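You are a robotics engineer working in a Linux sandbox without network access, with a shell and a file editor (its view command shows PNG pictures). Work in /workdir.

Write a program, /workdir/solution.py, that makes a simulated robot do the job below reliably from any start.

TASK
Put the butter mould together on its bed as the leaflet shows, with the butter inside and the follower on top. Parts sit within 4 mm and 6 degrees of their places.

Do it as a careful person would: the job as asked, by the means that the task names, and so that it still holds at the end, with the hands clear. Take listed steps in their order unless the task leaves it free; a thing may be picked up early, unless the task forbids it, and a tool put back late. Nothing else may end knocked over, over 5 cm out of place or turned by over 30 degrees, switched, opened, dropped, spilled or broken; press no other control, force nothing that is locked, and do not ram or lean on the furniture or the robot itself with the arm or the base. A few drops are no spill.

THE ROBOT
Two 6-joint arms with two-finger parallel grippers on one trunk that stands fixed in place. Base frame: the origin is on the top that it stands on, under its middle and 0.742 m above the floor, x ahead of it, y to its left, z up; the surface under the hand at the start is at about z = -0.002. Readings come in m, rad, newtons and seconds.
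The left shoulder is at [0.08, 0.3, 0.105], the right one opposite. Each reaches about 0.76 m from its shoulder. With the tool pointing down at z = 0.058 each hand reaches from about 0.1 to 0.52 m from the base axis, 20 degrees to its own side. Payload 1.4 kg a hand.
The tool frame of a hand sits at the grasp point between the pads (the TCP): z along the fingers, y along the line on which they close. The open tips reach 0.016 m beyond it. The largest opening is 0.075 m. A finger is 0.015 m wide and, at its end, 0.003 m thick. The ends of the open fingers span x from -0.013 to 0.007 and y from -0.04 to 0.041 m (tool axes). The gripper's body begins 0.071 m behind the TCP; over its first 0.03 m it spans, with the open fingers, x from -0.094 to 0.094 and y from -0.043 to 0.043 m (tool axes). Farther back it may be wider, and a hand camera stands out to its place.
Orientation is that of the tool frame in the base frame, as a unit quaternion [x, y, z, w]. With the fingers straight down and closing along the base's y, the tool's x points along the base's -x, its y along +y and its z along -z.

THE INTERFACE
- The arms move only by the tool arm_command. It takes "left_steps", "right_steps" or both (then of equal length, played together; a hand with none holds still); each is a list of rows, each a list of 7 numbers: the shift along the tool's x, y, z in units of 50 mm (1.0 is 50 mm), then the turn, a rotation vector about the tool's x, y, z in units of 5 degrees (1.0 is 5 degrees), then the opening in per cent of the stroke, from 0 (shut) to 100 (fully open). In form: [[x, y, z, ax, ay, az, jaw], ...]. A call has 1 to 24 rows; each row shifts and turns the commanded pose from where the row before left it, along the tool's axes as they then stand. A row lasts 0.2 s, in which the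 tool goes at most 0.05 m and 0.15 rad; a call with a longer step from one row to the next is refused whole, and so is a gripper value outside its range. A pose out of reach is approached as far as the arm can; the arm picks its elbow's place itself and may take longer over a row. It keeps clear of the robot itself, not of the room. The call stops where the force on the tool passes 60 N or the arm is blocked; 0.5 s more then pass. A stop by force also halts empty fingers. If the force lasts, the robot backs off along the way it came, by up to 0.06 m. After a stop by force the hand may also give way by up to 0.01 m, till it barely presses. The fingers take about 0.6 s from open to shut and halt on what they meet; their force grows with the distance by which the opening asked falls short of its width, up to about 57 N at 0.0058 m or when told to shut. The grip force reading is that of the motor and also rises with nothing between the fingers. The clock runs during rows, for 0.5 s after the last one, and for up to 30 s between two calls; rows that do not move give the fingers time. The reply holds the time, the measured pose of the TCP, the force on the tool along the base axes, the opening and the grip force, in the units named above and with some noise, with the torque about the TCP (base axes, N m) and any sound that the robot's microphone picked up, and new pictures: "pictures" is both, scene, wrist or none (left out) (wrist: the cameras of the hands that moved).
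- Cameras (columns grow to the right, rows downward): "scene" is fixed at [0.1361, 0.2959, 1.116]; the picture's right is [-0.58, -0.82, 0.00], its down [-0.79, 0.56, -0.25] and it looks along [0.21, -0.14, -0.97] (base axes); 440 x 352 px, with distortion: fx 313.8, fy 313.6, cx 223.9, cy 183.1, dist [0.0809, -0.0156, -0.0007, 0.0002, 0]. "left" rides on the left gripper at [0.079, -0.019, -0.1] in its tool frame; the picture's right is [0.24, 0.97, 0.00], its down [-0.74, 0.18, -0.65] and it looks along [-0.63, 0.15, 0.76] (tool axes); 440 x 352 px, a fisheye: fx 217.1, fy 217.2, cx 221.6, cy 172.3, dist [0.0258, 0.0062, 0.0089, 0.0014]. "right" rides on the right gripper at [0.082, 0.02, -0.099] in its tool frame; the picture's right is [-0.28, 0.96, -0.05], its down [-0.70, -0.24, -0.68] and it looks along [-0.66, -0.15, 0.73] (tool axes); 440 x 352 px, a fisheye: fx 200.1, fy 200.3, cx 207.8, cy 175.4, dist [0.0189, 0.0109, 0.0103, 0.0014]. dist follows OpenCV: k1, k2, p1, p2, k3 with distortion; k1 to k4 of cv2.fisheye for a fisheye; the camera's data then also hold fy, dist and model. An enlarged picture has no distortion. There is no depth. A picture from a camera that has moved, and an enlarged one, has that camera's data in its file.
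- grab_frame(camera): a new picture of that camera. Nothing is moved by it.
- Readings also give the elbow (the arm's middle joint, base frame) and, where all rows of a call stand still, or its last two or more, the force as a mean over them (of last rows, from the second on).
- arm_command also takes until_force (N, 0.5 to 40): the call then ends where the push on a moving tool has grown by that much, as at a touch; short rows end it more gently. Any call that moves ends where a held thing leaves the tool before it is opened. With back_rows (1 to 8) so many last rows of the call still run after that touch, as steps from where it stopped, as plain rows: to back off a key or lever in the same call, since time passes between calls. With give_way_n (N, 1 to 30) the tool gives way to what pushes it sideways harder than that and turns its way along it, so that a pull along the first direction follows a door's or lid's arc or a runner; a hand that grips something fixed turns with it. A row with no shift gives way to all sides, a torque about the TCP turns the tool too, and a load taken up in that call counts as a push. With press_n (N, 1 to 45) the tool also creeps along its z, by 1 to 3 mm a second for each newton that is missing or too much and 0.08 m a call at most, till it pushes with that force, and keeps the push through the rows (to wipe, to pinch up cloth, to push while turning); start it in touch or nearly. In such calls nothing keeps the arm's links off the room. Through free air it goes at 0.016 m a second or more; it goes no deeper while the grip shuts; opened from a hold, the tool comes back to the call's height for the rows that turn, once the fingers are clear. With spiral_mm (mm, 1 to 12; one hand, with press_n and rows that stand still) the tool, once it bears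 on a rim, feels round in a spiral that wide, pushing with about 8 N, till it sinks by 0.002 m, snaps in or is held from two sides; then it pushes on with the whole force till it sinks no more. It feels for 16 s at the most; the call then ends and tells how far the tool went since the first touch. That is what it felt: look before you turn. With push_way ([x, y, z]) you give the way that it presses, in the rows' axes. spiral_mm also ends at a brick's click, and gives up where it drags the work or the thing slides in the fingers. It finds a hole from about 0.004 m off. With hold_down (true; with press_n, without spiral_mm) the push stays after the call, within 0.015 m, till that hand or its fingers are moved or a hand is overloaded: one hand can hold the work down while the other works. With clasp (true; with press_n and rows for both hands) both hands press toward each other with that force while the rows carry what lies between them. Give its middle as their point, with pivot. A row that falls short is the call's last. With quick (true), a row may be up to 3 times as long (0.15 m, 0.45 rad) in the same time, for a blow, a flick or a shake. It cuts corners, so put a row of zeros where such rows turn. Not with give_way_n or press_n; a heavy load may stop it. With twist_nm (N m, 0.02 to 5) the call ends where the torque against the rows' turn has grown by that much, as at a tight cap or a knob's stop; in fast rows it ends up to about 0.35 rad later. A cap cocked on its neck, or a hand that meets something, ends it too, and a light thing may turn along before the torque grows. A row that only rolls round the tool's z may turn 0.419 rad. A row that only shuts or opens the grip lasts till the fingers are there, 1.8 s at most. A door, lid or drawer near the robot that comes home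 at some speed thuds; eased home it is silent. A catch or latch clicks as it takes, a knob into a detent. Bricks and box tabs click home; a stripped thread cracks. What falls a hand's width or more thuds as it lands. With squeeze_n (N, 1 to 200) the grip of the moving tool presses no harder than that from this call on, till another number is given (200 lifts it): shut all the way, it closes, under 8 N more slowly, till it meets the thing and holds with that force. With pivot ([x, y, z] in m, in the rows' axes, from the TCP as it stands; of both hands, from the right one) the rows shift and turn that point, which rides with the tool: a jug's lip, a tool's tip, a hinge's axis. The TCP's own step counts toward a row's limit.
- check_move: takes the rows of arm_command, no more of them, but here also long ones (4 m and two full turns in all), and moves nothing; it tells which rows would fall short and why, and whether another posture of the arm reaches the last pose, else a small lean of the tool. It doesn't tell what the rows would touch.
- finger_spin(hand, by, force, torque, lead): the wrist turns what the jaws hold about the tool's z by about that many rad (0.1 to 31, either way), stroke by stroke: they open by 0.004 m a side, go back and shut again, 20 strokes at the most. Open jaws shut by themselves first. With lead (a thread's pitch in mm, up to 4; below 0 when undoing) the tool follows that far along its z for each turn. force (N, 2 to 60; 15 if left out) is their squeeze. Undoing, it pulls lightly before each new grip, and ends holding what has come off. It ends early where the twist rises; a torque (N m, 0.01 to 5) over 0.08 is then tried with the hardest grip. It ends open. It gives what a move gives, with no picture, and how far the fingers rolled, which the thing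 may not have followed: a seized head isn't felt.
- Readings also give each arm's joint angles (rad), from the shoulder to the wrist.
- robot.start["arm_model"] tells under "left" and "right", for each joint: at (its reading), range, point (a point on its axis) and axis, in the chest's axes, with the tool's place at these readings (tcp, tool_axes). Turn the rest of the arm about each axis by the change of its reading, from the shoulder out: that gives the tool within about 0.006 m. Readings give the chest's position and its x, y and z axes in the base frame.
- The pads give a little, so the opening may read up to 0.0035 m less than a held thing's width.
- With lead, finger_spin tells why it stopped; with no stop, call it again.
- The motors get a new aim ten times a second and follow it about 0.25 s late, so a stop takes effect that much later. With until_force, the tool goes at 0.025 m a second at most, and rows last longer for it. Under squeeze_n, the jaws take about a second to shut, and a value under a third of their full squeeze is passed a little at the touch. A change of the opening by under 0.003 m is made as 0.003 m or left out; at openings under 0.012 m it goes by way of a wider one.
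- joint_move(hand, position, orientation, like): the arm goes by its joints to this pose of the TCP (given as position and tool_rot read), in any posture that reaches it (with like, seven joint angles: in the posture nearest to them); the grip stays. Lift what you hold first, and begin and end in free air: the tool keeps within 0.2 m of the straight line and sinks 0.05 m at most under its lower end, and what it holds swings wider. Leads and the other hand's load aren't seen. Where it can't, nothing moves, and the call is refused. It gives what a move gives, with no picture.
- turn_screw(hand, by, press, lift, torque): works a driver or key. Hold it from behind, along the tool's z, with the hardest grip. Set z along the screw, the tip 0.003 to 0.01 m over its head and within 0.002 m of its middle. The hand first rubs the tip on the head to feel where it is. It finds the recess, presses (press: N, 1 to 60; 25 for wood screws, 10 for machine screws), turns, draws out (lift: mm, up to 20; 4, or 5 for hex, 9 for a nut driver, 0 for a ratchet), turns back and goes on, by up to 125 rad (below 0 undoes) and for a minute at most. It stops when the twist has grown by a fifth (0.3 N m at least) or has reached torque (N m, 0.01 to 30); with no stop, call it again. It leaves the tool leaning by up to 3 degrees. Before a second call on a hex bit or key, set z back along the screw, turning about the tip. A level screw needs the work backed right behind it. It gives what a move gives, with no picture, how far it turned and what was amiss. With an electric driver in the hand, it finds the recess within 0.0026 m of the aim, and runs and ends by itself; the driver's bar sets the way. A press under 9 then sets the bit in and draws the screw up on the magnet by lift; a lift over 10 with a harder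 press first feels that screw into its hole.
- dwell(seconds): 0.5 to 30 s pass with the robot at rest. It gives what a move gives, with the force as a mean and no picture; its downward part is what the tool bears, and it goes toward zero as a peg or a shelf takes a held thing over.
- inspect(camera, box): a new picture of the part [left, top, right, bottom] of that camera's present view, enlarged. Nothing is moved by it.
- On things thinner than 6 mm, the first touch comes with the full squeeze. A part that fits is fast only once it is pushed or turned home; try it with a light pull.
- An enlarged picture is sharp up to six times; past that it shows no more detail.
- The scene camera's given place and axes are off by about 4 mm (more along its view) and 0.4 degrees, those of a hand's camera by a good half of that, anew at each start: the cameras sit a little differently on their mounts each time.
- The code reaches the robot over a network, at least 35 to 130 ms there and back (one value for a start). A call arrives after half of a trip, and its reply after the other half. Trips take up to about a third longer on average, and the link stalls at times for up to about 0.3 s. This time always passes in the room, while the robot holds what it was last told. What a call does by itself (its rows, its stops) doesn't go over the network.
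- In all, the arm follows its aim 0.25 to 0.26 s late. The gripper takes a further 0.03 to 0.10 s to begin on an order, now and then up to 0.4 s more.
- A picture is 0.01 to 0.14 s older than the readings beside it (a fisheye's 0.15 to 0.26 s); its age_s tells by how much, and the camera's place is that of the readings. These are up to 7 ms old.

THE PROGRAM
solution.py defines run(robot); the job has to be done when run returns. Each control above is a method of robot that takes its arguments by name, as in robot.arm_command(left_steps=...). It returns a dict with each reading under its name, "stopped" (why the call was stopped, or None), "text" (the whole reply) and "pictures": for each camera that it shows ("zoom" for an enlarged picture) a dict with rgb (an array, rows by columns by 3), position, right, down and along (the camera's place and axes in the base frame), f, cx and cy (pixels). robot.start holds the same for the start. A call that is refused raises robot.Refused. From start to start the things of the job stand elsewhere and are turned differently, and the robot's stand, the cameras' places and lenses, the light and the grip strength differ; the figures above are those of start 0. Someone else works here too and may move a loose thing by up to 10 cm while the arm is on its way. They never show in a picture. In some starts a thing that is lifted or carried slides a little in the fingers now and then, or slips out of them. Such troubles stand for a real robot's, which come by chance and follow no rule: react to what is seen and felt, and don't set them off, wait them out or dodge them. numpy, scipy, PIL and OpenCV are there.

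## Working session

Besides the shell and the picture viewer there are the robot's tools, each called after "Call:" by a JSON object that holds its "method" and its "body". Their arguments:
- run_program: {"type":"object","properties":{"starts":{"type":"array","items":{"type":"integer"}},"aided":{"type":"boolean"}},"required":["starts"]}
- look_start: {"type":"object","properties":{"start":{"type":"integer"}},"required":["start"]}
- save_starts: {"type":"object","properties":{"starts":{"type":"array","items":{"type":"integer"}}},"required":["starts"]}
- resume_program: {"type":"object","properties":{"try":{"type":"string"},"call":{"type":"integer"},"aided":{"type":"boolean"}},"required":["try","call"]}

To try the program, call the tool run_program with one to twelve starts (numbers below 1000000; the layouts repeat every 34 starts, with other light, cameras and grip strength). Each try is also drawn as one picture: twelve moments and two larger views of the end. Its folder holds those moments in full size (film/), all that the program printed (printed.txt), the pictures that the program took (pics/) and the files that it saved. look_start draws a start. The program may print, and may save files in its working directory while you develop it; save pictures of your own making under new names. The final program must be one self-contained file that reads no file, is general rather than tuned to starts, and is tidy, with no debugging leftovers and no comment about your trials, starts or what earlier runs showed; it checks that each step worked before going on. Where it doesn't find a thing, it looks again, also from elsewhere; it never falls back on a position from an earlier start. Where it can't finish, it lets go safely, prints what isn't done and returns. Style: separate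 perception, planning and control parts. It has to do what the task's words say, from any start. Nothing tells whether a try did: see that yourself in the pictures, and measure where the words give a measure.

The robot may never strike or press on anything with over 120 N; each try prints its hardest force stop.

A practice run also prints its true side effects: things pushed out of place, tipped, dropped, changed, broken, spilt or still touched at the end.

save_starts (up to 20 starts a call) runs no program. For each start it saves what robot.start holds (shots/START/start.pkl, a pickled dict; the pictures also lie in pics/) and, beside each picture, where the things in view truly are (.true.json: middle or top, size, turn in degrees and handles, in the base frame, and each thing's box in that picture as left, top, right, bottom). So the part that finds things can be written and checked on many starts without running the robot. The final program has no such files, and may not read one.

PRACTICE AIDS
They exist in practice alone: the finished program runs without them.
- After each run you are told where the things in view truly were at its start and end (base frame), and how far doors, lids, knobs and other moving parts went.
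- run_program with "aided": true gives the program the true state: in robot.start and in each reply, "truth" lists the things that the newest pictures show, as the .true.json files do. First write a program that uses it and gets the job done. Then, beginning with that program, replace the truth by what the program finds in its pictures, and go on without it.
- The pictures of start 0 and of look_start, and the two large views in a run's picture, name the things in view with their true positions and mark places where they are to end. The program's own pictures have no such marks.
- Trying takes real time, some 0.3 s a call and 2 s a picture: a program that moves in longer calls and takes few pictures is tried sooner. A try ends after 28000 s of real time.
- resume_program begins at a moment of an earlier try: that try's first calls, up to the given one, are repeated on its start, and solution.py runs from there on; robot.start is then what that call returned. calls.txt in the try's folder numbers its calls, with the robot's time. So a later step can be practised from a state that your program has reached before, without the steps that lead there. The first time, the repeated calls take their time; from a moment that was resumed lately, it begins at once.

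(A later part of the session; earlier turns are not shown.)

```bash
cd /workdir && cat src/j_job.py
```

```text
# ======================================================================================
# The job
# ======================================================================================

class Hands:
    """What the two arms do together: look at things, and take, place and push them."""

    OVERVIEW = dict(right=[(0.2, -0.1, 1.33, 1.42, 0, 0), (0.45, -0.2, 1.25, 1.4, -0.55, 1.5)],
                    left=[(0.5, -0.1, 1.33, 1.42, 0, 0), (1.2, -0.25, 1.6, 1.4, 0.6, -1.85)])
    MORE_VIEWS = [("left", (-0.35, -0.1, 1.4, 1.4, 0.7, -1.15)), ("left", (0.5, -0.1, 1.4, 1.4, 0.6, -1.5)),
                  ("right", (0.9, -0.1, 1.35, 1.4, -0.6, 1.3)), ("left", (0.0, -0.2, 1.3, 1.2, 0.0, 0.0))]

    def __init__(self, robot):
        self.limbs = {hand: Limb(hand, robot.start) for hand in HANDS}
        self.arms = {limb: Arm(robot, limb, self.limbs) for limb in self.limbs.values()}
        self.cameras = Cameras(robot, self.limbs)
        self.scene = Scene(self.cameras)
        self.mould = Mould(self.scene)
        self.butter_slips = 0       # each makes the next grip on it firmer

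    def other(self, limb):
        return next(other for other in self.arms if other is not limb)

    def room(self, limb):
        other = self.other(limb)
        return Room(self.scene, limb, limb.held, Room(self.scene, other).bulk([other.posture], other.stance.opening, other.cargo))

    def travel(self, limb, posture):
        debug("travel", limb.hand, posture)
        self.arms[limb].travel(self.room(limb).path(posture, limb.stance.opening, limb.cargo), 0.8 if limb.held else 1.0)

    # ---- looking ----

    def survey(self):
        """The first look round, from high postures that are safe before anything is known."""
        scene, cameras = self.scene, self.cameras
        for hand, postures in self.OVERVIEW.items():
            self.arms[self.limbs[hand]].visit(postures)
            cameras.measure_mount(hand)
        points = area(scene.WORK_MIDDLE, scene.WORK_RADIUS, scene.level)
        pictures = [cameras.mosaic(name, points) for name in cameras.lenses]
        for hand, posture in self.MORE_VIEWS:
            self.arms[self.limbs[hand]].visit([posture])
            pictures.append(cameras.mosaic(hand, points))
            debug_save("survey", (scene, pictures), None)
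            scene.survey(pictures)
            debug("survey", scene.missing(), scene.kit.scale)
            if scene.holder and scene.of_kind("leaflet"):
                break
            pictures = pictures[-2:] + [cameras.mosaic("scene", points)]

    def explore(self):
        """Looks for what is missing, closely, where the table has not been seen well."""
        points, weights = self.scene.blind_spots()
        free = [limb for limb in self.arms if not limb.held]
        for limb in sorted(free, key=lambda limb: norm(points - limb.kin.foot) @ weights):
            posture, quality = self.room(limb).lookout(points, weights, 0.27, other_eye=self.cameras.fixed.local[:3, 3], inertia=0)
            weights = weights * (1 - 0.8 * quality)
            with contextlib.suppress(*MISHAPS):
                self.post(limb, posture)
        around = np.concatenate([points + step for step in 0.04 * np.vstack([np.eye(3), -np.eye(3)[:2]])])
        pictures = [self.cameras.mosaic(name, around) for name in ["scene"] + [limb.hand for limb in free]]
        debug_save("survey", (self.scene, pictures), self.scene.kit)
        self.scene.survey(pictures)
        debug("explored", self.scene.missing())

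    def post(self, limb, posture):
        """Takes an empty hand to a posture from which it is to look."""
        if norm(posture - limb.posture) > 0.01:
            self.travel(limb, posture)
        self.arms[limb].open(WIDEST)

    def watch(self, leg, postures, points):
        """Sends the idle arm out of the way, to where its camera sees the points."""
        idle, stance = self.other(leg.limb), self.other(leg.limb).stance
        taken = Room(self.scene, leg.limb).bulk(postures + [leg.limb.posture], WIDEST)
        self.post(idle, self.room(idle).lookout(points, np.ones(len(points)), 0.33, taken, self.cameras.fixed.local[:3, 3])[0])
        if idle.stance is not stance:
            self.scene.register(self.cameras.whole(idle.hand))

    def locate(self, part, limb, site=None, shifts=4, turns=3):
        doubt = level_doubt(part, (shifts, shifts, shifts / 2), turns)
        if part is limb.held:
            into = carry(inverse(part.local) @ inverse(PAD))
            askew = np.arccos(np.abs(part.local[1, :3]).max()) / DEG * (part.kind not in ("pin", "follower"))
            doubt = into @ spread((shifts, 0.7, shifts), (1 + askew / 2, 2 * turns, 1.5 + askew / 4)) @ into.T
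        if not self.scene.locate(part, limb, doubt, site):
            raise Trouble("the %s is not where it was" % part.kind)

    def examine(self, parts):
        """Looks at some parts from the best places that the hands can take; gives those that were not seen."""
        points = np.concatenate([apply(part.world, part.shape.corners[::5]) for part in parts])
        points = points[points[:, 2] >= np.median(points[:, 2])] + 0.004 * UP
        limbs = sorted(self.arms, key=lambda limb: norm(points.mean(0) - limb.kin.foot))
        for limb in limbs:
            with contextlib.suppress(*MISHAPS):
                self.post(limb, self.room(limb).lookout(points, np.ones(len(points)), 0.24, None, self.cameras.fixed.local[:3, 3], 0)[0])
        return [part for part in parts if not any(self.scene.locate(part, limb, level_doubt(part, shifts, 0.7 * shifts))
                                                  for limb, shifts in zip(limbs, (2.5, 5)))]

    # ---- handling ----

    def fetch(self, leg):
        """Picks a part up; False if it lies so far from where it was thought to that a new plan is needed."""
        part, limb = leg.part, leg.limb
        self.watch(leg, leg.postures(leg.spot.track) + leg.postures(self.mould.way_out(part)), apply(leg.spot.track[1], dots(part.shape)))
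        if not self.grasp(leg):
            return False
        lift = self.mould.way_out(part)
        limb.take(part)
        self.arms[limb].glide(lift[0] @ inverse(lift[1]) @ limb.tool, 5 * MM)
        self.locate(part, limb)
        slide = (limb.tool @ inverse(leg.grip) - part.world)[2, 3]
        if part.kind == "butter" and slide > 4 * MM:
            self.butter_slips += 1
            self.arms[limb].glide(shift(z=slide) @ lift[1] @ leg.grip)
            self.release(limb)
        return part is limb.held

    def grasp(self, leg):
        """Closes in on a part, looking on the way, and shuts the fingers on it; False if it has moved too far."""
        part, limb, arm = leg.part, leg.limb, self.arms[leg.limb]
        planned, room = part.world @ leg.grip, Room(self.scene, limb, part)
        openings = np.minimum(leg.width + 2 * np.array([0.011, 0.007, FINGER_GAP]), WIDEST)
        self.travel(limb, limb.kin.solve(planned @ shift(z=-APPROACH)))
        arm.open(max(limb.stance.opening, openings[0]))
        for back, shifts, turns, within in ((0.028, 4, 3, 2 * MM), (0, 2, 2, 1.2 * MM)):
            self.locate(part, limb, shifts=shifts, turns=turns)
            tool = part.world @ leg.grip
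            if size_of(twist_between(planned, tool), 0.05) > 0.012 or room.margin(limb.kin.solve(tool @ shift(z=-back))) < 0:
                return False
            arm.open(max(openings, key=lambda opening: min(room.clearance(limb.kin.solve(tool)[None], opening)[0][0], 0.004)))
            if not back and limb.stance.opening < leg.width + 2 * FINGER_GAP:
                arm.glide(tool @ shift(z=-0.02), 0.7 * MM)
            arm.glide(tool @ shift(z=-back), within)
        if norm(arm.miss()[:3]) > 2 * MM:
            arm.relax()
        if part.kind in ("side", "end") and 0.8 < abs(leg.grip[1, 1]) < 0.995 and lean(part.world) < 15 * DEG:
            self.square_up(leg)
        if part.kind == "butter" and np.abs(leg.grip[:3, 1]).max() > 0.995:
            arm.pinch(leg.width, min(2 + self.butter_slips / 2, 3) * MM)
        else:
            arm.shut(min(4 + self.butter_slips / 2, 6) if part.kind == "butter" else 200)
        if not -11 * MM < limb.stance.opening - leg.width < 3 * MM or limb.stance.opening < 3 * MM:
            raise Trouble("the fingers missed the %s" % part.kind)
        return True

    def square_up(self, leg):
        """Leans a board over on its foot till it is square to fingers that have come at it askew."""
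        arm, part, closing = self.arms[leg.limb], leg.part, leg.grip[:3, 1]
        leaning, tips = part.local @ turn(x=np.arctan(closing[2] / closing[1])), apply(leg.grip, (0, 0, 0.01))
        arm.open(leg.width + 2 * MM)
        arm.glide(shift(*(apply(leaning, tips) - apply(part.local, tips))) @ part.local @ leg.grip @ shift(z=0.006), 2 * MM)
        part.local = leaning

    def deliver(self, leg):
        """Leads the held part along its track and lets it go there, unless it has shifted so that a new plan is needed."""
        part, limb, arm, track = leg.part, leg.limb, self.arms[leg.limb], leg.spot.track
        self.watch(leg, leg.postures(track), apply(track[1], dots(part.shape)))
        if self.mould.entered(part)[0] is None:
            self.travel(limb, limb.kin.solve(track[0] @ inverse(part.local)))
        for _ in range(1 if part.kind == "bar" else 2):
            self.locate(part, limb, track[-1])
            if size_of(twist_between(leg.grip, inverse(part.local)), 0.06) > 6 * MM:
                return None
            if leg.relay:
                return self.take_over(leg.relay)
            arm.glide(track[0] @ inverse(part.local), 2 * MM)
            arm.glide(track[1] @ inverse(part.local), 1.2 * MM)
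            self.locate(part, limb, track[-1], 1.5, 1)
            arm.glide(track[1] @ inverse(part.local), 1.0 * MM)
            through = all(arm.ease(where @ inverse(part.local)) for where in track[2:])
            arm.relax()
            self.scene.locate(part, limb, level_doubt(part, 1.5, 1.5))
            away, angle = self.mould.offset(part, track[-1])
            debug("placed", part.kind, through, away / MM, angle / DEG)
            if norm(away) < (6 if len(track) == 3 else 4 if through else 2.5) * MM and angle < 6 * DEG:
                return self.release(limb)
            if part.kind != "bar":
                arm.glide(shift(*(track[0] - track[-1])[:3, 3]) @ track[-1] @ inverse(part.local))
        raise Trouble("the %s does not go in" % part.kind)

    def draw_out(self, part):
        """Pulls a held bar out of the mortise that it is in."""
        limb, out = next(limb for limb in self.arms if limb.held is part), self.mould.entered(part)[1]
        if part.kind == "bar" and out is not None:
            if not self.arms[limb].ease(part.world @ shift(out) @ self.scene.kit.at(-128) @ inverse(part.local)):
                raise Trouble("the bar does not come out")

    def take_over(self, leg):
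        """Takes a part out of the other hand."""
        giver = self.other(leg.limb)
        if self.grasp(leg):
            giver.let_go()
            leg.limb.take(leg.part)
            self.withdraw(giver)
            self.locate(leg.part, leg.limb)

    def withdraw(self, limb):
        self.arms[limb].open(limb.stance.opening + 2 * FINGER_GAP + 2 * MM)
        self.arms[limb].glide(limb.tool @ shift(z=-APPROACH))

    def release(self, limb):
        part = limb.held
        limb.let_go()
        self.withdraw(limb)
        seat = self.mould.entered(part)[0]
        if seat is not None and part.kind != "bar":
            self.mould.align(part, seat)
        self.locate(part, limb, shifts=3, turns=2)
        debug("released", part.kind, [(self.mould.offset(part, seat)[0] / MM, self.mould.offset(part, seat)[1] / DEG) for seat in [seat] if seat is not None])

    def push(self, leg):
        """Pushes a part along a track with shut fingers."""
        part, limb, arm, track = leg.part, leg.limb, self.arms[leg.limb], leg.spot.track
        run_up = inverse(track[0]) @ part.local
        self.watch(leg, leg.postures(track) + leg.postures(track[:2]), apply(track[-1], dots(part.shape)))
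        arm.shut(200)
        self.travel(limb, limb.kin.solve(track[0] @ leg.grip @ shift(z=-APPROACH)))
        self.locate(part, limb)
        if norm(twist_between(track[0] @ run_up, part.local)[:3]) > 6 * MM:
            return
        arm.glide(track[0] @ leg.grip, 1.5 * MM)
        all(arm.ease(where @ leg.grip) for where in track[2:])
        arm.relax()
        part.local = limb.tool @ inverse(leg.grip) @ blend(np.eye(4), run_up, -0.3)
        arm.glide(limb.tool @ inverse(leg.grip) @ inverse(run_up) @ leg.grip)
        arm.glide(limb.tool @ shift(z=-APPROACH))
        self.locate(part, limb)
        debug("pushed", md(twist_between(track[-1], part.local)))

    def back_off(self, limb):
        """Frees a hand from where a step broke off."""
        arm, part = self.arms[limb], limb.held
        arm.relax()
        arm.await_fingers()
        if part and not limb.still_holds():
            limb.let_go()
            self.scene.lose(part)
            self.butter_slips += part.kind == "butter"
        if limb.held:
            lift = self.mould.way_out(part)
            if gaps_between(self.room(limb).bodies, apply(limb.tool, limb.cargo)).min() < 0.01 or part.centre[2] < 0.05:
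                arm.glide(lift[0] @ inverse(lift[1]) @ limb.tool)
            self.locate(part, limb, shifts=8, turns=10)
        elif self.room(limb).clearance(limb.posture[None], limb.stance.opening)[0][0] < 0.01:
            arm.open(limb.stance.opening + 2 * FINGER_GAP * (arm.jaw == 0))
            arm.glide(limb.tool @ shift(z=-APPROACH))


class Job:
    """Looks, plans and moves, one carry at a time, till every part has been seen in its seat."""

    MOST_STEPS, MOST_SETBACKS, MOST_LOOKS = 100, 10, 8

    def __init__(self, robot):
        self.hands = Hands(robot)
        self.scene, self.mould, self.planner = self.hands.scene, self.hands.mould, Planner(self.hands.scene)
        self.part, self.goals = None, []        # what is being handled, and where it is to go
        self.offers = 0                         # how often it has been taken there with the present grip
        self.block_place = None                 # where the pin holder belongs, if it had to be moved
        self.looks, self.pushes, self.checked = 4, {}, False

    def run(self):
        try:
            self.hands.survey()
            for _ in range(self.MOST_STEPS) if self.scene.bed else ():
                if not self.attempt():
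                    break
        except MISHAPS as trouble:
            print("Stopped: %s." % trouble)
        finally:
            self.finish()

    def attempt(self):
        """Does one step, or recovers from it; False when there is no more to do."""
        try:
            return self.step()
        except MISHAPS as trouble:
            debug("TROUBLE", trouble if isinstance(trouble, Trouble) else traceback.format_exc())
            self.planner.whim += 1
            self.recover()
            if self.planner.whim > self.MOST_SETBACKS:
                raise trouble
            return True

    def recover(self):
        for limb in self.hands.arms:
            limb.setbacks.append(limb.posture)
            with contextlib.suppress(*MISHAPS):
                self.hands.back_off(limb)
        if self.part in self.scene.bodies and not self.part.parent:
            self.check_on(self.part)
        self.looks = 3 * bool(self.scene.lost)

    def check_on(self, body):
        if self.hands.examine([body]):
            self.scene.lose(body)
            self.looks = 3

    def step(self):
        if self.part and self.part.parent:
            return self.bring()
        self.part = None
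        self.mould.straighten()
        strays = [body for body in self.scene.bodies if body.misses > 1 and body.kind in Kit.MASSES]
        kind = next((kind for kind in self.mould.undone() if not self.past_mending(kind)), None)
        if strays and kind:
            self.check_on(strays[0])
        elif self.scene.missing() and (self.looks > 0 or kind and not self.waiting(kind)):
            if self.looks <= -self.MOST_LOOKS:
                return False
            self.looks -= 1
            self.hands.explore()
        elif kind:
            self.checked = False
            self.advance(kind)
        elif self.block_place is not None and self.scene.of_kind("block"):
            goals = [from_above(shift(x, y) @ self.block_place, 100 * np.hypot(x, y))
                     for x, y in itertools.product((-0.015, 0, 0.015), repeat=2)]
            if self.carry(self.planner.carry(self.scene.of_kind("block")[0], goals, True), goals):
                self.block_place = None
        elif not self.checked:
            self.checked = True
            self.hands.examine([part for part in self.scene.bodies if part.kind != "butter" and self.mould.entered(part)[0] is not None])
        else:
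            return False
        return True

    def waiting(self, kind):
        return [part for part in self.scene.of_kind(kind) if not self.mould.sits(part)]

    def past_mending(self, kind):
        """Tells whether parts are built in by later ones and have already been pushed in vain."""
        order = list(self.scene.kit.seats())
        later = [part for other in order[order.index(kind) + 1:] for part in self.scene.of_kind(other)]
        return any(map(self.mould.sits, later)) and all(self.pushes.get(part, 0) >= 2 for part in self.waiting(kind))

    def advance(self, kind):
        """Does one step toward filling the seats of one kind."""
        mould, planner = self.mould, self.planner
        parts = [part for part in self.waiting(kind) if mould.litters(part) and planner.whim < 3] or self.waiting(kind)
        for part in parts:
            seat, out = mould.entered(part)
            if seat is None or mould.stands_free(part) or kind == "bar" and out > 37 * self.scene.kit.mm:
                continue
            if self.pushes.get(part, 0) < 2:
                self.part, self.pushes[part] = part, self.pushes.get(part, 0) + 1
                leg = planner.push_home(part)
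                if leg:
                    debug("PUSH", kind, out / MM, leg.limb.hand, leg.cost)
                    return self.hands.push(leg)
        leg = planner.cheapest([planner.carry(part, mould.ways_in(part)) for part in parts])
        cost = leg.cost if leg else np.inf
        for part in parts if cost > planner.DEAR else ():
            shove = planner.shove(part, cost)
            if shove:
                debug("SHOVE", kind, cost, shove.cost, shove.limb.hand, part.world, shove.spot.track[-1])
                self.part = part
                return self.hands.push(shove)
            clearing = planner.clearing(part, mould.ways_in(part), cost)
            if clearing:
                debug("CLEAR", kind, cost, clearing[0].part.kind)
                if clearing[0].part.kind == "block" and self.block_place is None:
                    self.block_place = clearing[0].part.local
                return self.carry(*clearing)
        self.part = parts[0]
        return self.carry(leg, leg and mould.ways_in(leg.part))

    def carry(self, leg, goals):
        if not leg:
            raise Trouble("the hands cannot get at what comes next")
        debug("LEG", leg.part.kind, leg.limb.hand, leg.cost, leg.grip, leg.part.world, leg.spot.track[-1])
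        self.part, self.goals, self.offers = leg.part, goals, 0
        return self.hands.fetch(leg) and self.bring()

    def bring(self):
        """Takes the held part toward its goals; where that keeps failing, it is set down for a new grip."""
        self.offers += 1
        threaded = self.part.kind == "bar" and self.mould.entered(self.part)[0] is not None
        goals = self.mould.ways_in(self.part) if threaded else self.goals
        leg = self.offers < 4 + 2 * threaded and self.planner.carry(self.part, goals, threaded) or self.set_down()
        debug("BRING", bool(leg.relay), leg.cost, leg.grip, leg.spot.track[-1])
        self.pushes.pop(self.part, None)
        self.hands.deliver(leg)
        if self.mould.entered(self.part)[0] is not None:
            self.planner.whim = 0
        return True

    def set_down(self):
        self.hands.draw_out(self.part)
        for rest in (self.scene.kit.rests(self.part.kind)[0], None):
            leg = self.planner.carry(self.part, self.planner.free_spots(self.part, rest=rest), True)
            if leg:
                return leg
        raise Trouble("there is no place to set the %s down" % self.part.kind)

    def finish(self):
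        """Leaves the hands empty and clear, and tells what is not done."""
        for limb in self.hands.arms if self.scene.bed else ():
            with contextlib.suppress(*MISHAPS):
                if limb.held:
                    self.hands.deliver(self.set_down())
            with contextlib.suppress(*MISHAPS):
                if limb.held and self.mould.entered(limb.held)[0] is not None:
                    self.hands.release(limb)
                self.hands.back_off(limb)
        for limb in [limb for limb in self.hands.arms if not limb.held] * 2 if self.scene.bed else ():
            with contextlib.suppress(*MISHAPS):
                self.hands.post(limb, np.array(self.hands.OVERVIEW[limb.hand][0]))
        undone = self.mould.undone() if self.scene.bed else list(self.scene.kit.seats())
        print("Not in place: %s." % ", ".join(undone) if undone else "The mould is put together.")
```

```bash
cd /workdir && sed -n 1,260p src/h_route.py
```

```text
APPROACH = 0.05         # from how far back along the fingers a hand comes in
FINGER_GAP = 0.004      # the least room between an open finger and the part
PAD = shift(0.001, 0, -0.008)


def grips(kit, kind, figure, need=0):
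    """Ways to hold a part: tool poses in its frame, the widths between the pads, and costs.

    Each fan of grips is given by the middle of the pads, the closing axis, the width along that, the usual
    direction of the fingers, the degrees that they may swing either way about the axis, and a cost.
    A need of 1 adds awkward grips for parts that lie far off or hemmed in, and 2 those for overturned parts.
    """
    x, y, z = np.eye(3)
    knob = [np.array([np.sin(a), np.cos(a), 0]) for a in np.arange(6) * np.pi / 6]
    fans = {
        "side": [((along, 0, 44), y, 16, -z, 70, abs(along) / 80) for along in (0, -25, 25)],
        "end": [((along, 0, 41), y, 12, -z, 60, abs(along) / 60) for along in (0, -8, 8)],
        "bar": [((-1, 0, 12), y, 26, -z, 60, 0), ((-5, 0, 14), y, 26, -z, 60, 0.2), ((36, 0, 10), y, 18, -z, 50, 0.8),
                ((0, 0, 23), x, 24, -z, 70, 0.8), ((0, -8, 22), x, 24, -z, 45, 1.3), ((0, 8, 22), x, 24, -z, 45, 1.3)],
        "pin": [((0, 0, 0), y, 18, -z, 120, 0)],
        "butter": [((0, 0, height), y, 53, -z, 40, cost) for height, cost in ((36, 0), (40, 0.1), (43, 0.4))],
        "follower": [((0, 0, 45), axis, 30, -z, 60, 0) for axis in knob],
        "block": [((along, 0, 0), axis, width, -x, 130, along / 50) for along in (0, 20) for axis, width in ((y, 44), (z, 32))],
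    }[kind] + (need > 0) * {
        "side": [((along, 0, 48), y, 16, -z, 70, 1.5) for along in (-55, 55)],
        "end": [((along, 0, 43), y, 12, -z, 70, 1) for along in (-18, 18)],
        "bar": [((along, 0, 10), y, 18, -z, 60, 1.2) for along in (60, 85)],
        "pin": [((0, 0, -22), z, 60, x, 0, 2), ((0, 0, -24), y, 7, x, 40, 2)],
        "butter": [((along, 0, 28), y, 53, -z, 70, 0.8 + along / 10) for along in (0, 10, 20)],
        "follower": [((0, 0, 45), axis, 30, -z, 120, 1) for axis in knob],
    }.get(kind, []) + (need > 1) * {
        "side": [((along, 0, 33), z, 66, y, 170, (along / 45) ** 2) for along in (0, -30, 30, -72, 72)]
                + [((along, 0, 20), y, 16, z, 60, abs(along) / 40) for along in (0, -55, 55)]
                + [((sign * 85, 0, 33), y, 16, -sign * x, 80, 3) for sign in (-1, 1)],
        "end": [((along, 0, 29), z, 58, y, 170, 0) for along in (0, 12, 24)] + [((22, 0, 29), y, 12, -x, 60, 0), ((0, 0, 12), x, 68.4, y, 60, 1)],
        "bar": [((along, 0, 6), axis, width, usual, 170, 0) for along in (40, 70, 100) for axis, width, usual in ((y, 18, z), (z, 12, y))]
               + [((0, 0, 11), y, 26, z, 120, 0), ((0, 0, 12), z, 24, y, 170, 0)],
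        "pin": [((0, 0, -38), y, 7, x + z, 50, 0)],
        "butter": [((along, 0, 23), axis, width, -x, 130, along / 10) for along in (0, 20) for axis, width in ((y, 53), (z, 46))],
        "follower": [((along, 0, 7), y, 55.8, z, 170, along / 40) for along in (0, 30)] + [((36, 0, 9), z, 18, -x, 120, 1)],
    }.get(kind, [])
    if need and kind in ("side", "end", "butter"):       # a shallow pinch, askew to the faces, reaches farthest
        width, top = np.ptp(kit.shapes[kind].blocks[0, 1:], axis=1) / kit.mm
        for skew in np.array([-19, -10, 10, 19] + [-27, 27] * (kind == "side")) * DEG:
            depth, tilted = 12 if kind == "butter" else 9, turn(x=skew)[:3, :3]
            middle = (top - depth - width / 2 * np.tan(abs(skew))) * z + 8 * tilted[:, 2]
            fans.append((middle, tilted[:, 1], width / np.cos(skew) + depth * np.sin(abs(skew)), -tilted[:, 2], 40, 1.5 + 18 * skew ** 2))
    found = []
    for middle, axis, width, usual, swing, cost in fans:
        balls = figure.hand_balls(width * kit.mm + 0.014)
        for degrees, flip in itertools.product(range(-swing, swing + 1, 5 if kind == "pin" else 10), (1, -1)):
            along, closing = apply(turn(*axis * degrees * DEG), unit(usual)), flip * axis
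            grip = pose(np.column_stack([np.cross(closing, along), closing, along]), np.multiply(middle, kit.mm)) @ PAD
            grip = grip @ shift(z=-0.002 if kind == "pin" else -0.003 * (axis is z))
            gaps = gaps_to(kit.shapes[kind].blocks, apply(grip, balls[:, :3])) - balls[:, 3]
            twin = flip < 0 and kind == "pin" and axis is y
            if not twin and width * kit.mm < WIDEST - 0.003 and (gaps > np.where(balls[:, 2] < -0.07, 0.004, -0.004)).all():
                found.append((grip, width * kit.mm, cost))
    return found


def pokes(part, point, way, figure):
    """Ways to push a part with shut fingers near a point of it, in the form that grips() gives."""
    balls, found, level = figure.hand_balls(0.0), [], pose(part.local[:3, :3].T, point)
    for tilt, side, roll in itertools.product((0, 15, 30, 45, 58), range(0, 360, 30), range(0, 360, 45)):
        tool = level @ turn(z=side * DEG) @ turn(y=np.pi - tilt * DEG) @ turn(z=(roll - side) * DEG) @ shift(-0.002, 0, -0.013)
        for back in np.arange(0, 0.012, 0.0005) if tilt or not side else ():
            poke = shift(*(-back * way)) @ tool
            gaps = gaps_to(part.shape.blocks, apply(poke, balls[:, :3])) - balls[:, 3]
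            if gaps.min() > 0:
                found += [(poke, 0.0, 100 * back)] * bool(balls[gaps < 0.004, 2].min(initial=0) > -0.03)
                break
    return found


class Spot:
    """A place for a part. The track leads from a pose in free air to the one at which it is let go."""

    def __init__(self, track, cost=0.0):
        self.track, self.cost = np.array(track), cost


def from_above(where, cost=0.0):
    return Spot([shift(z=0.04) @ where, shift(z=0.008) @ where, where], cost)


def corner_first(kit, half, depth, short, inset, dip, press, roll, pitch, sx, sy):
    """Into a tight recess: one corner dips in, finds the recess's corner, and the part is righted."""
    corner, dipped = kit.at(sx * half[0], sy * half[1]), depth - dip
    steps = [(-inset, -3.2, depth + 18, 1, 1), (-inset, -3.2, depth + 4, 1, 1), (-inset, -3.2, dipped, 1, 1), (2, -3.2, dipped, 1, 1),
             (2, -2, depth - 2.3, 1, 0), (0.5, press, depth - 2.6, 1, 0), (0, press, depth - 5.5, 0.8, 0),
             (0, press / 2, depth - 7, 0, 0), (0, 0.4, short, 0, 0)]
    return [corner @ kit.at(sx * x, sy * y, z) @ turn(-sy * roll * a * DEG, sx * pitch * b * DEG) @ inverse(corner)
            for x, y, z, a, b in steps]


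def threading(kit, out, slope, swerve):
    """A bar so many mm out of its seat. To spare room behind, it comes in aslant, as far as the mortise lets it."""
    share, play = (np.interp(out, (62, 92, 107, 120, 130), row) for row in ((0, 0.4, 0.6, 1, 1.7), (0, 4.5, 13, 25, 34)))
    mouth = kit.at(17, 0, 7)
    return mouth @ turn(y=min(slope, play) * DEG, z=np.clip(swerve * share, -play, play) * DEG) @ inverse(mouth) @ kit.at(-out, 0, 1.2)


def ways_in(kit, kind, seat, start=130):
    """The spots by which a part can go into its seat; a bar may start fewer mm out, if it is part way in."""
    if kind in ("side", "end", "follower"):
        sizes = dict(side=((105, 8), 8, 0, 4.5, 3.6, 3, 14, 2.2), end=((34.2, 6), 58, 1, 3, 2.3, 2, 14, 4),
                     follower=((50.4, 27.9), 12, 2, 3, 2.3, 1.5, 4, 2.5))[kind]
        ways = [(corner_first(kit, *sizes, sx, sy), 0.3 * (kind == "side" and sy > 0)) for sx in (-1, 1) for sy in (-1, 1)]
    elif kind == "bar":
        ways = [([threading(kit, min(out, start), slope, swerve) for out in (130, 120, 107, 92, max(short, 48), short)],
                 cost + slope / 8 + np.sqrt(abs(swerve)) / 2)
                for short, cost in ((0, 0), (16, 0.8), (30, 1.0), (62, 5)) if short < max(start - 23, 1)
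                for slope, swerve in [(0, 0)] + [(5, 0), (3, -9), (3, 9), (2, -25), (2, 25), (5, -25), (5, 25)] * (start > 80)]
    elif kind == "pin":
        mouth = kit.at(z=-14)
        ways = [([mouth @ turn(x=-1.5 * DEG * (out > 0)) @ inverse(mouth) @ kit.at(z=out) for out in (64, 49, 34, short)], cost)
                for short, cost in ((0, 0), (10, 0.3), (20, 0.7), (28, 1.2))]
    else:
        ways = [([kit.at(z=out) for out in (76, 63, 50, short)], (short - 20) / 15) for short in (20, 24, 28, 32, 36)]
    return [Spot(seat @ np.array(track), cost) for track, cost in ways]


class Leg:
    """One carry or push: the arm, its grip in the part's frame, the width of that, and where the part goes.

    If the other hand is to take the part there, in the air, the relay is the leg of that hand.
    """

    def __init__(self, part, limb, grip, width, spot, cost, relay=None):
        self.part, self.limb, self.grip, self.width, self.spot, self.cost, self.relay = part, limb, grip, width, spot, cost, relay

    def postures(self, track):
        tools = track[[0, -1, -1]] @ self.grip
        tools[-1] = tools[-1] @ shift(z=-APPROACH)
        return list(self.limb.kin.solve(tools))


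class Router:
    """Finds the best way to bring a part to one of some spots, setting it down on the way if need be."""

    LEG_COST, UNCHECKED = 2.5, 0.25

    def __init__(self, scene, part, ways, whim=0):
        """A whim above zero shuffles the costs, so that a route that has failed is not taken again."""
        self.scene, self.part, self.limbs = scene, part, list(scene.cameras.limbs.values())
        self.random, self.whim = np.random.default_rng(whim), min(whim, 3) / 2
        self.rooms = [Room(scene, limb, part) for limb in self.limbs]
        self.loose = [body for body in self.rooms[0].bodies if body is not scene.bed and Mould(scene).entered(body)[0] is None]
        self.holder = next((limb for limb in self.limbs if limb.held is part), None)
        if self.holder:
            ways.append((inverse(part.local), self.holder.stance.opening, np.inf))
        self.grips, self.widths, self.grip_costs = (np.array(column) for column in zip(*ways))
        self.grip_costs = self.grip_costs + self.whim * self.random.random(len(ways))
        self.turns = scene.kit.symmetries(part.kind) if self.widths.any() else np.eye(4)[None]

    def costs(self, track, exact):
        """For each arm, like turn of the part and grip, the cost of leading the part along the track."""
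        tools = track[:, None, None] @ self.turns[:, None] @ self.grips
        out = np.full((2,) + tools.shape[1:3], np.inf)
        usable = np.nonzero(tools[-1, :, :, 2, 2] < -0.3)
        tools = np.concatenate([tools[:, usable[0], usable[1]], tools[-1:, usable[0], usable[1]] @ shift(z=-APPROACH)])
        for room, costs in zip(self.rooms, out):
            q = room.limb.kin.solve(tools)
            margin = room.margin(q).min(0)
            cost = 1.5 * shortfall(margin, 0.25) + 0.7 * np.arccos(np.minimum(-tools[-1, :, 2, 2], 1)) ** 2
            cost += sum(1.5 * np.exp(-(norm(q - posture).min(0) / 0.3) ** 2) for posture in room.limb.setbacks)
            cost[(margin < (0.0 if self.holder else 0.04)) | (np.ptp(q, axis=0).max(1, initial=0) > 1.3)] = np.inf
            for width in np.unique(self.widths) if exact else ():
                some = np.flatnonzero(np.isfinite(cost) & (self.widths[usable[1]] == width))
                if len(some):
                    cost[some] += self.crowding(room, q[:, some], width)
            costs[usable] = cost
        return out

    @staticmethod
    def crowding(room, q, width):
        shut = room.clearance(q[:-2:1 + (len(q) > 7)].reshape(-1, 6), width)[0].reshape(-1, q.shape[1])
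        gap, out = (values.reshape(2, -1) for values in room.clearance(q[-2:].reshape(-1, 6), min(width + 2 * FINGER_GAP, WIDEST)))
        close, loose = np.minimum(shut.min(0), gap[0]), np.minimum(shut[0], gap[1])
        cost = 3 * shortfall(close, 0.007) + 1.5 * shortfall(loose, 0.016) + out.max(0)
        return np.where((close > -0.005) & (loose > 0), cost, np.inf)

    def pick_ups(self, source):
        """The costs of coming to hold the part; source is the track out of where it lies."""
        if not self.holder:
            return self.costs(source, True) + self.grip_costs
        costs = np.full((2, len(self.turns), len(self.grips)), np.inf)
        costs[self.limbs.index(self.holder), 0, -1] = 0
        return costs

    def best(self, source, goals, direct=True):
        """The first leg of the cheapest route, or None."""
        first = self.pick_ups(source)
        if not goals or np.isinf(first).all():
            return None
        leg = self.search(first, goals, [])
        if not direct and (not leg or leg.cost > first.min() + self.LEG_COST + 1):
            rest = self.scene.kit.rests(self.part.kind)[0]
            leg = self.search(first, goals, rest_spots(self.scene, self.part, rest, self.random)) or leg
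        return leg

    def search(self, first, goals, rests):
        spots = [Spot(spot.track, spot.cost + self.whim * self.random.random()) for spot in goals + rests]
        checked = {}
        table = np.array([self.costs(spot.track, False).min(1).ravel() + spot.cost for spot in spots])
        table[len(goals):] += self.UNCHECKED
        for _ in range(150):
            route, cost = self.cheapest(first.min(1).ravel(), table, len(goals))
            if not np.isfinite(cost):
                return None
            if all(i in checked for _, i in route):
                (arm, grip), i = divmod(route[0][0], len(self.grips)), route[0][1]
                taken, put = (self.turns[costs[arm, :, grip].argmin()] for costs in (first, checked[i]))
                spot = Spot(spots[i].track @ put @ inverse(taken))
                debug("route", self.part.kind, cost, len(spots), len(checked), [(*divmod(g, len(self.grips)), i) for g, i in route])
                return Leg(self.part, self.limbs[arm], taken @ self.grips[grip], self.widths[grip], spot, cost)
            for i in {i for _, i in route} - set(checked):
                checked[i] = self.costs(spots[i].track, True)
                table[i] = checked[i].min(1).ravel() + spots[i].cost + self.obstruction(spots[i])
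        return None

    def obstruction(self, spot):
        """A cost for loose things in the part's own way."""
        points = np.concatenate([apply(where, dots(self.part.shape, 0.015)) for where in spot.track])
        return 3 * shortfall(gaps_between(self.loose, points).min(), 0.005)

    def cheapest(self, holding, table, goals):
        """The cheapest chain of (arm and grip, spot) that ends on one of the first spots, and its cost."""
        chains, best = [[] for _ in holding], ([], np.inf)
        for _ in range(4):
            totals = holding + table
            holds, arrivals = totals.argmin(1), totals.min(1)
            goal = arrivals[:goals].argmin()
            if arrivals[goal] < best[1]:
                best = chains[holds[goal]] + [(holds[goal], goal)], arrivals[goal]
            if len(table) == goals:
                break
            onward = arrivals[goals:, None] + table[goals:] + np.tile(self.grip_costs, 2) + self.LEG_COST
            chains = [chains[holds[i]] + [(holds[i], i)] for i in onward.argmin(0) + goals]
            holding = onward.min(0)
        return best


class Relay:
    """Plans how an overturned part is picked up and passed to the other hand, which takes it from its top."""

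    COST = 5.0

    def __init__(self, scene, part, figure, whim):
        self.scene, self.part, self.figure = scene, part, figure
        self.giver, self.taker = (Router(scene, part, grips(scene.kit, part.kind, figure, need), whim) for need in (2, 1))
        self.takes = (self.taker.turns[:, None] @ self.taker.grips).reshape(-1, 4, 4)
        self.widths = np.tile(self.taker.widths, len(self.taker.turns))
        self.take_costs = self.taker.grip_costs + 1.5 * slants(scene.kit, part.kind, self.taker.grips) ** 4
        self.take_costs[np.abs(self.taker.grips[:, 2, 1]) > 0.01] = np.inf

    @staticmethod
```

```bash
cd /workdir && sed -n 260,512p src/h_route.py; cat build.py mk.sh lg.sh
```

```text
    @staticmethod
    def crowding(apart, radii, others):
        """A cost from the distances between two sets of balls; the larger they are, the more room they need."""
        gap = (apart - 1.35 * (radii[:, None] + others)).min((-2, -1))
        return np.where(gap > 0.002, 3 * shortfall(gap, 0.02), np.inf)

    def pair_costs(self, grip):
        """For one grip of the giving hand, the cost of having the other hand at each of its own."""
        mine, costs = self.figure.hand_balls(self.giver.widths[grip] + 0.008), np.zeros(len(self.takes))
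        for width in np.unique(self.widths):
            balls, takes = self.figure.hand_balls(min(width + 0.016, WIDEST)), self.takes[self.widths == width]
            centres = balls[:, :3] @ takes[:, :3, :3].swapaxes(1, 2) + takes[:, None, :3, 3]
            apart = cdist(centres.reshape(-1, 3), apply(self.giver.grips[grip], mine[:, :3]))
            costs[self.widths == width] = self.crowding(apart.reshape(len(takes), len(balls), -1), balls[:, 3], mine[:, 3])
        return costs

    def meeting_places(self):
        """Poses of the part between the arms, with costs: it is best held low, free and not over the bed."""
        random, points, bodies = self.giver.random, dots(self.part.shape), self.giver.rooms[0].bodies
        for rotation in Rotation.random(500, random).as_matrix():
            middle = random.uniform((0.2, -0.14, 0.08), (0.46, 0.14, 0.2))
            where = pose(rotation, middle) @ shift(*-self.part.shape.centre)
            gap = min(gaps_between(bodies, apply(where, points)).min(), apply(where, points)[:, 2].min())
            if gap > 0.04:
                yield where, 8 * middle[2] + 1.5 * shortfall(gaps_between([self.scene.bed], middle[None] * (1, 1, 0))[0], 0.08)

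    def best(self, source):
        first = self.giver.pick_ups(source)
        picks = first.min(1)
        some = np.argsort(picks.min(0))[:min(40, np.isfinite(picks.min(0)).sum())]
        pairs, options, legs = np.array([self.pair_costs(grip) for grip in some]), [], []
        for where, cost in self.meeting_places() if len(some) else ():
            gives = (self.giver.costs(where[None], False)[:, 0] + picks)[:, some]
            takes = (self.taker.costs(where[None], False) + self.take_costs)[::-1].reshape(2, 1, -1)
            totals = gives[:, :, None] + pairs + takes + cost
            options.append((totals.min(), where, *np.unravel_index(totals.argmin(), totals.shape)))
        for cost, where, arm, grip, take in sorted(options, key=lambda option: option[0])[:30]:
            grip, rooms = some[grip], self.giver.rooms[::1 - 2 * arm]
            holds = (self.giver.grips[grip], self.giver.widths[grip]), (self.takes[take], self.widths[take])
            postures = [room.limb.kin.solve(where @ tool)[None] for room, (tool, _) in zip(rooms, holds)]
            (mine, radii), (theirs, others) = (room.balls(q, width) for room, q, (_, width) in zip(rooms, postures, holds))
            cost += self.crowding(cdist(mine[0], theirs[0]), radii, others) + self.COST
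            cost += sum(10 * shortfall(gap[0], 0.03) + out[0] for gap, out in (room.clearance(q, WIDEST) for room, q in zip(rooms, postures)))
            taken = self.giver.turns[first[arm, :, grip].argmin()]
            spot, leg = Spot([where @ inverse(taken)] * 2), None
            for room, (tool, width) in zip(rooms[::-1], holds[::-1]):
                leg = Leg(self.part, room.limb, taken @ tool, width, spot, cost, leg)
            legs += [leg] * bool(np.isfinite(cost))
        return min(legs, key=lambda leg: leg.cost, default=None)


def slants(kit, kind, tools):
    """For tool poses in a part's frame, how far from straight down they point when the part rests as usual."""
    ups = (kit.rests(kind)[0] @ kit.symmetries(kind))[:, 2, :3]
    return np.arccos(np.clip(-tools[..., :3, 2] @ ups.T, -1, 1).max(-1))


def rest_spots(scene, part, rest, random):
    """Free places on the table, in many headings, for a part that rests in the given way."""
    room, spots = Room(scene, scene.cameras.limbs["left"], part), []
    cells = scene.cells[::3, ::3].reshape(-1, 2)
    cells = cells[(room.outside(cells) < -0.02) & (cells[:, 0] > 0.12)]
    cells = random.permutation(np.pad(cells, ((0, 0), (0, 1)), constant_values=scene.level))
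    cells = cells[(gaps_between(room.bodies, cells) > 0.015) & scene.is_bare(cells)]
    for degrees in range(0, 360, 15) if len(cells) else ():
        turned = turn(z=degrees * DEG) @ rest
        points = cells[:, None] + apply(turned, dots(part.shape))
        gap = gaps_between(room.bodies, points.reshape(-1, 3)).reshape(len(cells), -1).min(1)
        free = np.flatnonzero((gap > 0.012) & (scene.is_bare(points).mean(1) > 0.9) & (room.outside(points).max(1) < 0.02))
        spots += [from_above(shift(*cells[i]) @ turned, shortfall(gap[i], 0.04)) for i in np.roll(free, degrees)[:24]]
    return spots


class Mould:
    """Tells how far the parts, as they were last seen, are in their seats."""

    def __init__(self, scene):
        self.scene = scene

    def seats(self, kind):
        return [self.scene.bed.local @ seat for seat in self.scene.kit.seats().get(kind, [])]

    def offset(self, part, seat):
        """The shift of a part's middle from its seat, in the seat's axes, and the angle between them."""
        turns = inverse(seat) @ part.world @ self.scene.kit.symmetries(part.kind)
        away = apply(inverse(seat), part.centre) - part.shape.centre
        away[2] = max(away[2], away[2] / 4)      # a part can only seem to lie below its seat
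        return away, lean(turns[0]) if part.kind == "pin" else norm(rotvec(turns)).min()

    def sits(self, part):
        play = (0.35, 0.35, 1) if part.kind == "butter" else 1
        askew = 1.4 * DEG if self.stands_free(part) else 5 * DEG
        return part.parent is None and any(norm(away * play) < 3.2 * MM and angle < askew
                                           for away, angle in (self.offset(part, seat) for seat in self.seats(part.kind)))

    def stands_free(self, part):
        """Tells whether a part is a side that nothing has been built onto yet."""
        return part.kind == "side" and all(self.entered(end)[0] is None for end in self.scene.of_kind("end"))

    def align(self, part, seat, out=0.0):
        """Takes a part to be straight in its seat, or straight above it."""
        options = shift(z=out) @ seat @ self.scene.kit.symmetries(part.kind)
        part.local = min(options, key=lambda where: norm(twist_between(where, part.local)))

    def straighten(self):
        """Little shows of ends and pins that are deep in their seats, but these leave them no way to be askew."""
        for part in self.scene.of_kind("end") + self.scene.of_kind("pin"):
            seat, out = self.entered(part)
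            if part.parent is None and seat is not None and out < 12 * MM:
                self.align(part, seat, out)

    def entered(self, part):
        """The seat that a part is some way into and how far it is still out, or None and None."""
        kit = self.scene.kit
        for seat in self.seats(part.kind):
            (*aside, out), angle = self.offset(part, seat)
            if part.kind == "bar":
                mouth = kit.at(17, 0, 6)
                (out, *aside), angle = (inverse(part.world @ mouth) @ seat @ mouth)[:3, 3], angle / 2.5
            depth = dict(side=8, bar=123, pin=42, follower=12).get(part.kind, 56) * kit.mm
            if angle < 16 * DEG and -5 * MM < out < depth and norm(np.array(aside)) < (12 if part.parent else 9) * MM:
                return seat, out
        return None, None

    def litters(self, part):
        """Tells whether a part lies loose on the bed."""
        return self.entered(part)[0] is None and gaps_between([self.scene.bed], apply(part.world, dots(part.shape)) * (1, 1, 0)).min() < -0.003

    def free_seats(self, part):
        """The seats for a part that no other has entered."""
        taken = [self.entered(other)[0] for other in self.scene.of_kind(part.kind) if other is not part]
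        return [seat for seat in self.seats(part.kind) if not any(np.array_equal(seat, other) for other in taken)]

    def ways_in(self, part):
        kit, (seat, out) = self.scene.kit, self.entered(part)
        if part.kind == "bar" and seat is not None:
            return ways_in(kit, "bar", seat, float(out / kit.mm) + 8)
        return [spot for seat in self.free_seats(part) for spot in ways_in(kit, part.kind, seat)]

    def way_out(self, part):
        """The track by which a part comes free of where it is; a bar that is part way in stays there."""
        if part.kind == "pin" and abs(part.world[2, 2]) < 0.95:
            part.local = part.local @ turn(z=wrap(24 * np.arctan2(part.world[2, 1], part.world[2, 0])) / 24)
        seat, out = self.entered(part)
        if seat is None:
            return np.array([shift(z=0.035) @ part.world, part.world])
        rise = 0 if part.kind == "bar" else self.ways_in(part)[0].track[0, 2, 3] - seat[2, 3] - out
        return np.array([shift(z=rise) @ part.world, part.world])

    def undone(self):
        return [kind for kind in self.scene.kit.seats() if sum(map(self.sits, self.scene.of_kind(kind))) < len(self.seats(kind))]


class Planner:
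    """Chooses the next carry or push."""

    DEAR = 8.0      # a route that costs more is worth improving by other means

    def __init__(self, scene):
        self.scene, self.mould, self.whim = scene, Mould(scene), 0
        self.figure = scene.cameras.limbs["left"].figure

    def carry(self, part, goals, direct=False):
        """The first leg toward one of the goals; awkward means are weighed only where the plain ones do badly."""
        source, leg = self.mould.way_out(part), None
        for need in (0, 1):
            if not leg or leg.cost > self.DEAR - 1:
                router = Router(self.scene, part, grips(self.scene.kit, part.kind, self.figure, need), self.whim)
                leg = self.cheapest([leg, router.best(source, goals, direct)])
        if not direct and (not leg or leg.cost > self.DEAR + 3) and self.overturned(part):
            leg = self.cheapest([leg, Relay(self.scene, part, self.figure, self.whim).best(source)])
        return leg

    def overturned(self, part):
        """Tells whether a part lies, or is held, so that it cannot well be set down in the usual way."""
        down, limit = (np.eye(4), 60 * DEG) if part.parent else (turn(x=np.pi), 35 * DEG)
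        return bool(slants(self.scene.kit, part.kind, inverse(part.local) @ down) > limit)

    @staticmethod
    def cheapest(legs):
        return min(filter(None, legs), key=lambda leg: leg.cost, default=None)

    def push(self, part, point, way, track):
        """A leg that pushes a part, at one of its points and along one of its axes, through the poses of a track."""
        track = np.array([part.local @ shift(*(-0.008 * way))] * 2 + list(track))
        ways = pokes(part, point, way, self.figure)
        return Router(self.scene, part, ways, self.whim).best(track[:2], [Spot(track)]) if ways else None

    def push_home(self, part):
        seat, out = self.mould.entered(part)
        way = np.array([1.0, 0, 0]) if part.kind == "bar" else -UP * np.sign(part.local[2, 2])
        block = min(part.shape.blocks, key=lambda block: (way @ block).min())
        reach = out + (0 if part.kind in ("butter", "follower") else 2.5 * MM)
        track = [shift(*(seat[:3, 0] if part.kind == "bar" else -UP) * reach * share) @ part.local for share in (0.5, 1)]
        return self.push(part, block.mean(1) - way * np.ptp(block, axis=1) / 2, way, track)

    def free_spots(self, part, away_from=(), rest=None):
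        """Places on the table for a thing, by default the same way up as it is now."""
        if rest is None:
            rest = pose(part.world[:3, :3])
            rest = shift(*-apply(rest, part.shape.centre)[:2], -apply(rest, part.shape.corners)[:, 2].min()) @ rest
        spots = rest_spots(self.scene, part, rest, np.random.default_rng(self.whim))
        for spot, place in itertools.product(spots, away_from):
            spot.cost += 40 * shortfall(norm(spot.track[-1, :2, 3] - place[:2]), 0.2)
        return spots

    def clearing(self, part, goals, cost):
        """A loose thing that is much in the way of a part's route, and spots for it; or None."""
        scene, mould = self.scene, self.mould
        places = [part.centre] + [apply(seat, (-0.09, 0, 0)) for seat in mould.seats("bar") if "bar" in mould.undone()]
        loose = [body for body in scene.bodies if body.kind in scene.LOOSE and body is not part and mould.entered(body)[0] is None]
        near = np.array([part.centre] + [goal.track[0, :3, 3] for goal in goals])
        for other in sorted(loose, key=lambda body: gaps_between([body], near).min())[:3]:
            scene.bodies.remove(other)
            leg = self.carry(part, goals) if gaps_between([other], near).min() < 0.13 else None
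            scene.bodies.append(other)
            if leg and leg.cost + 4 < cost:
                spots = self.free_spots(other, places)
                first = self.carry(other, spots, True)
                if first and first.cost + leg.cost + 4 * (1 + (other.kind == "block")) < cost:
                    return first, spots
        return None

    def shove(self, part, cost):
        """A push along the table after which a part is much easier to pick up; or None."""
        router, found = Router(self.scene, part, grips(self.scene.kit, part.kind, self.figure, 1 + self.overturned(part))), []
        room, points = router.rooms[0], dots(part.shape, 0.012)

        def pick_up(where):
            return router.pick_ups(np.array([shift(z=0.035) @ where, where])).min()

        def crowded(track):
            return np.sum(np.maximum(0.002 - gaps_between(room.bodies, np.concatenate([apply(where, points) for where in track])), 0))

        worst = min(pick_up(part.local), cost) - 3
        inertia = 0.7 * (norm((apply(part.local, points) - part.centre)[:, :2]) ** 2).mean()
        ways = [way for way in np.vstack([np.eye(3), -np.eye(3)]) if abs(part.local[2, :3] @ way) < 0.5 and worst > 0]
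        for block, way, aside, length in itertools.product(part.shape.blocks, ways, (0, -0.38, 0.38), (0.02, 0.045)):
            point = block.mean(1) + (aside * np.cross(part.local[2, :3], way) - way / 2) * np.ptp(block, axis=1)
            lever, force = apply(part.local, point) - part.centre, unit(part.local[:3, :3] @ way * (1, 1, 0))
            spin = np.cross(lever, force)[2] / inertia + 1e-3
            hub = shift(*(part.centre + np.cross(UP, force) / spin))
            angle = length * spin / (1 + inertia * spin ** 2)
            track = [hub @ turn(z=angle * share) @ inverse(hub) @ part.local for share in (0.25, 0.5, 0.75, 1)]
            if abs(angle) < 0.8 and crowded(track) < 2 * crowded([part.local]) + 0.002 and pick_up(track[-1]) < worst:
                found.append((pick_up(track[-1]) + abs(angle), point, way, track))
        legs = []
        for after, point, way, track in sorted(found, key=lambda option: option[0])[:8]:
            leg = self.push(part, point, way, track)
            if leg and leg.cost + after < worst + 2:
                leg.cost += after
                legs.append(leg)
        return self.cheapest(legs)
import glob,re,ast
text=''.join(open(f).read() for f in sorted(glob.glob('/workdir/src/*.py')))
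out=[l for l in text.split('\n') if not re.match(r'\s*(if .*: )?debug(_save)?\(',l)]
text='\n'.join(out).rstrip()+'\n\n\ndef run(robot):\n    Job(robot).run()\n'
ast.parse(text);assert 'debug' not in text and 'REC' not in text
open('/workdir/solution.py','w').write(text);print(len(out),'lines')
#!/bin/bash
# usage: mk.sh '{"resume":"runs/../ck_0123.pkl","until":"end"}'
cd /workdir; echo "${1:-{\}}" > cfg.json; cat src/*.py dev/harness.py dev/main.py > solution.py; python -c "import ast;ast.parse(open('solution.py').read())"
#!/bin/bash
# lg.sh run_start : key events
for r in "$@"; do echo "== $r"; grep -E "^[0-9]+ [0-9]+ (survey|explored|TROUBLE|LOST|STOPPED|SOUND|SHOVE|CLEAR|PUSH|FAIL|END|TIME${X:+|$X})" runs/${r%_*}_start${r#*_}/log.txt | cut -c1-${W:-170}; done
```

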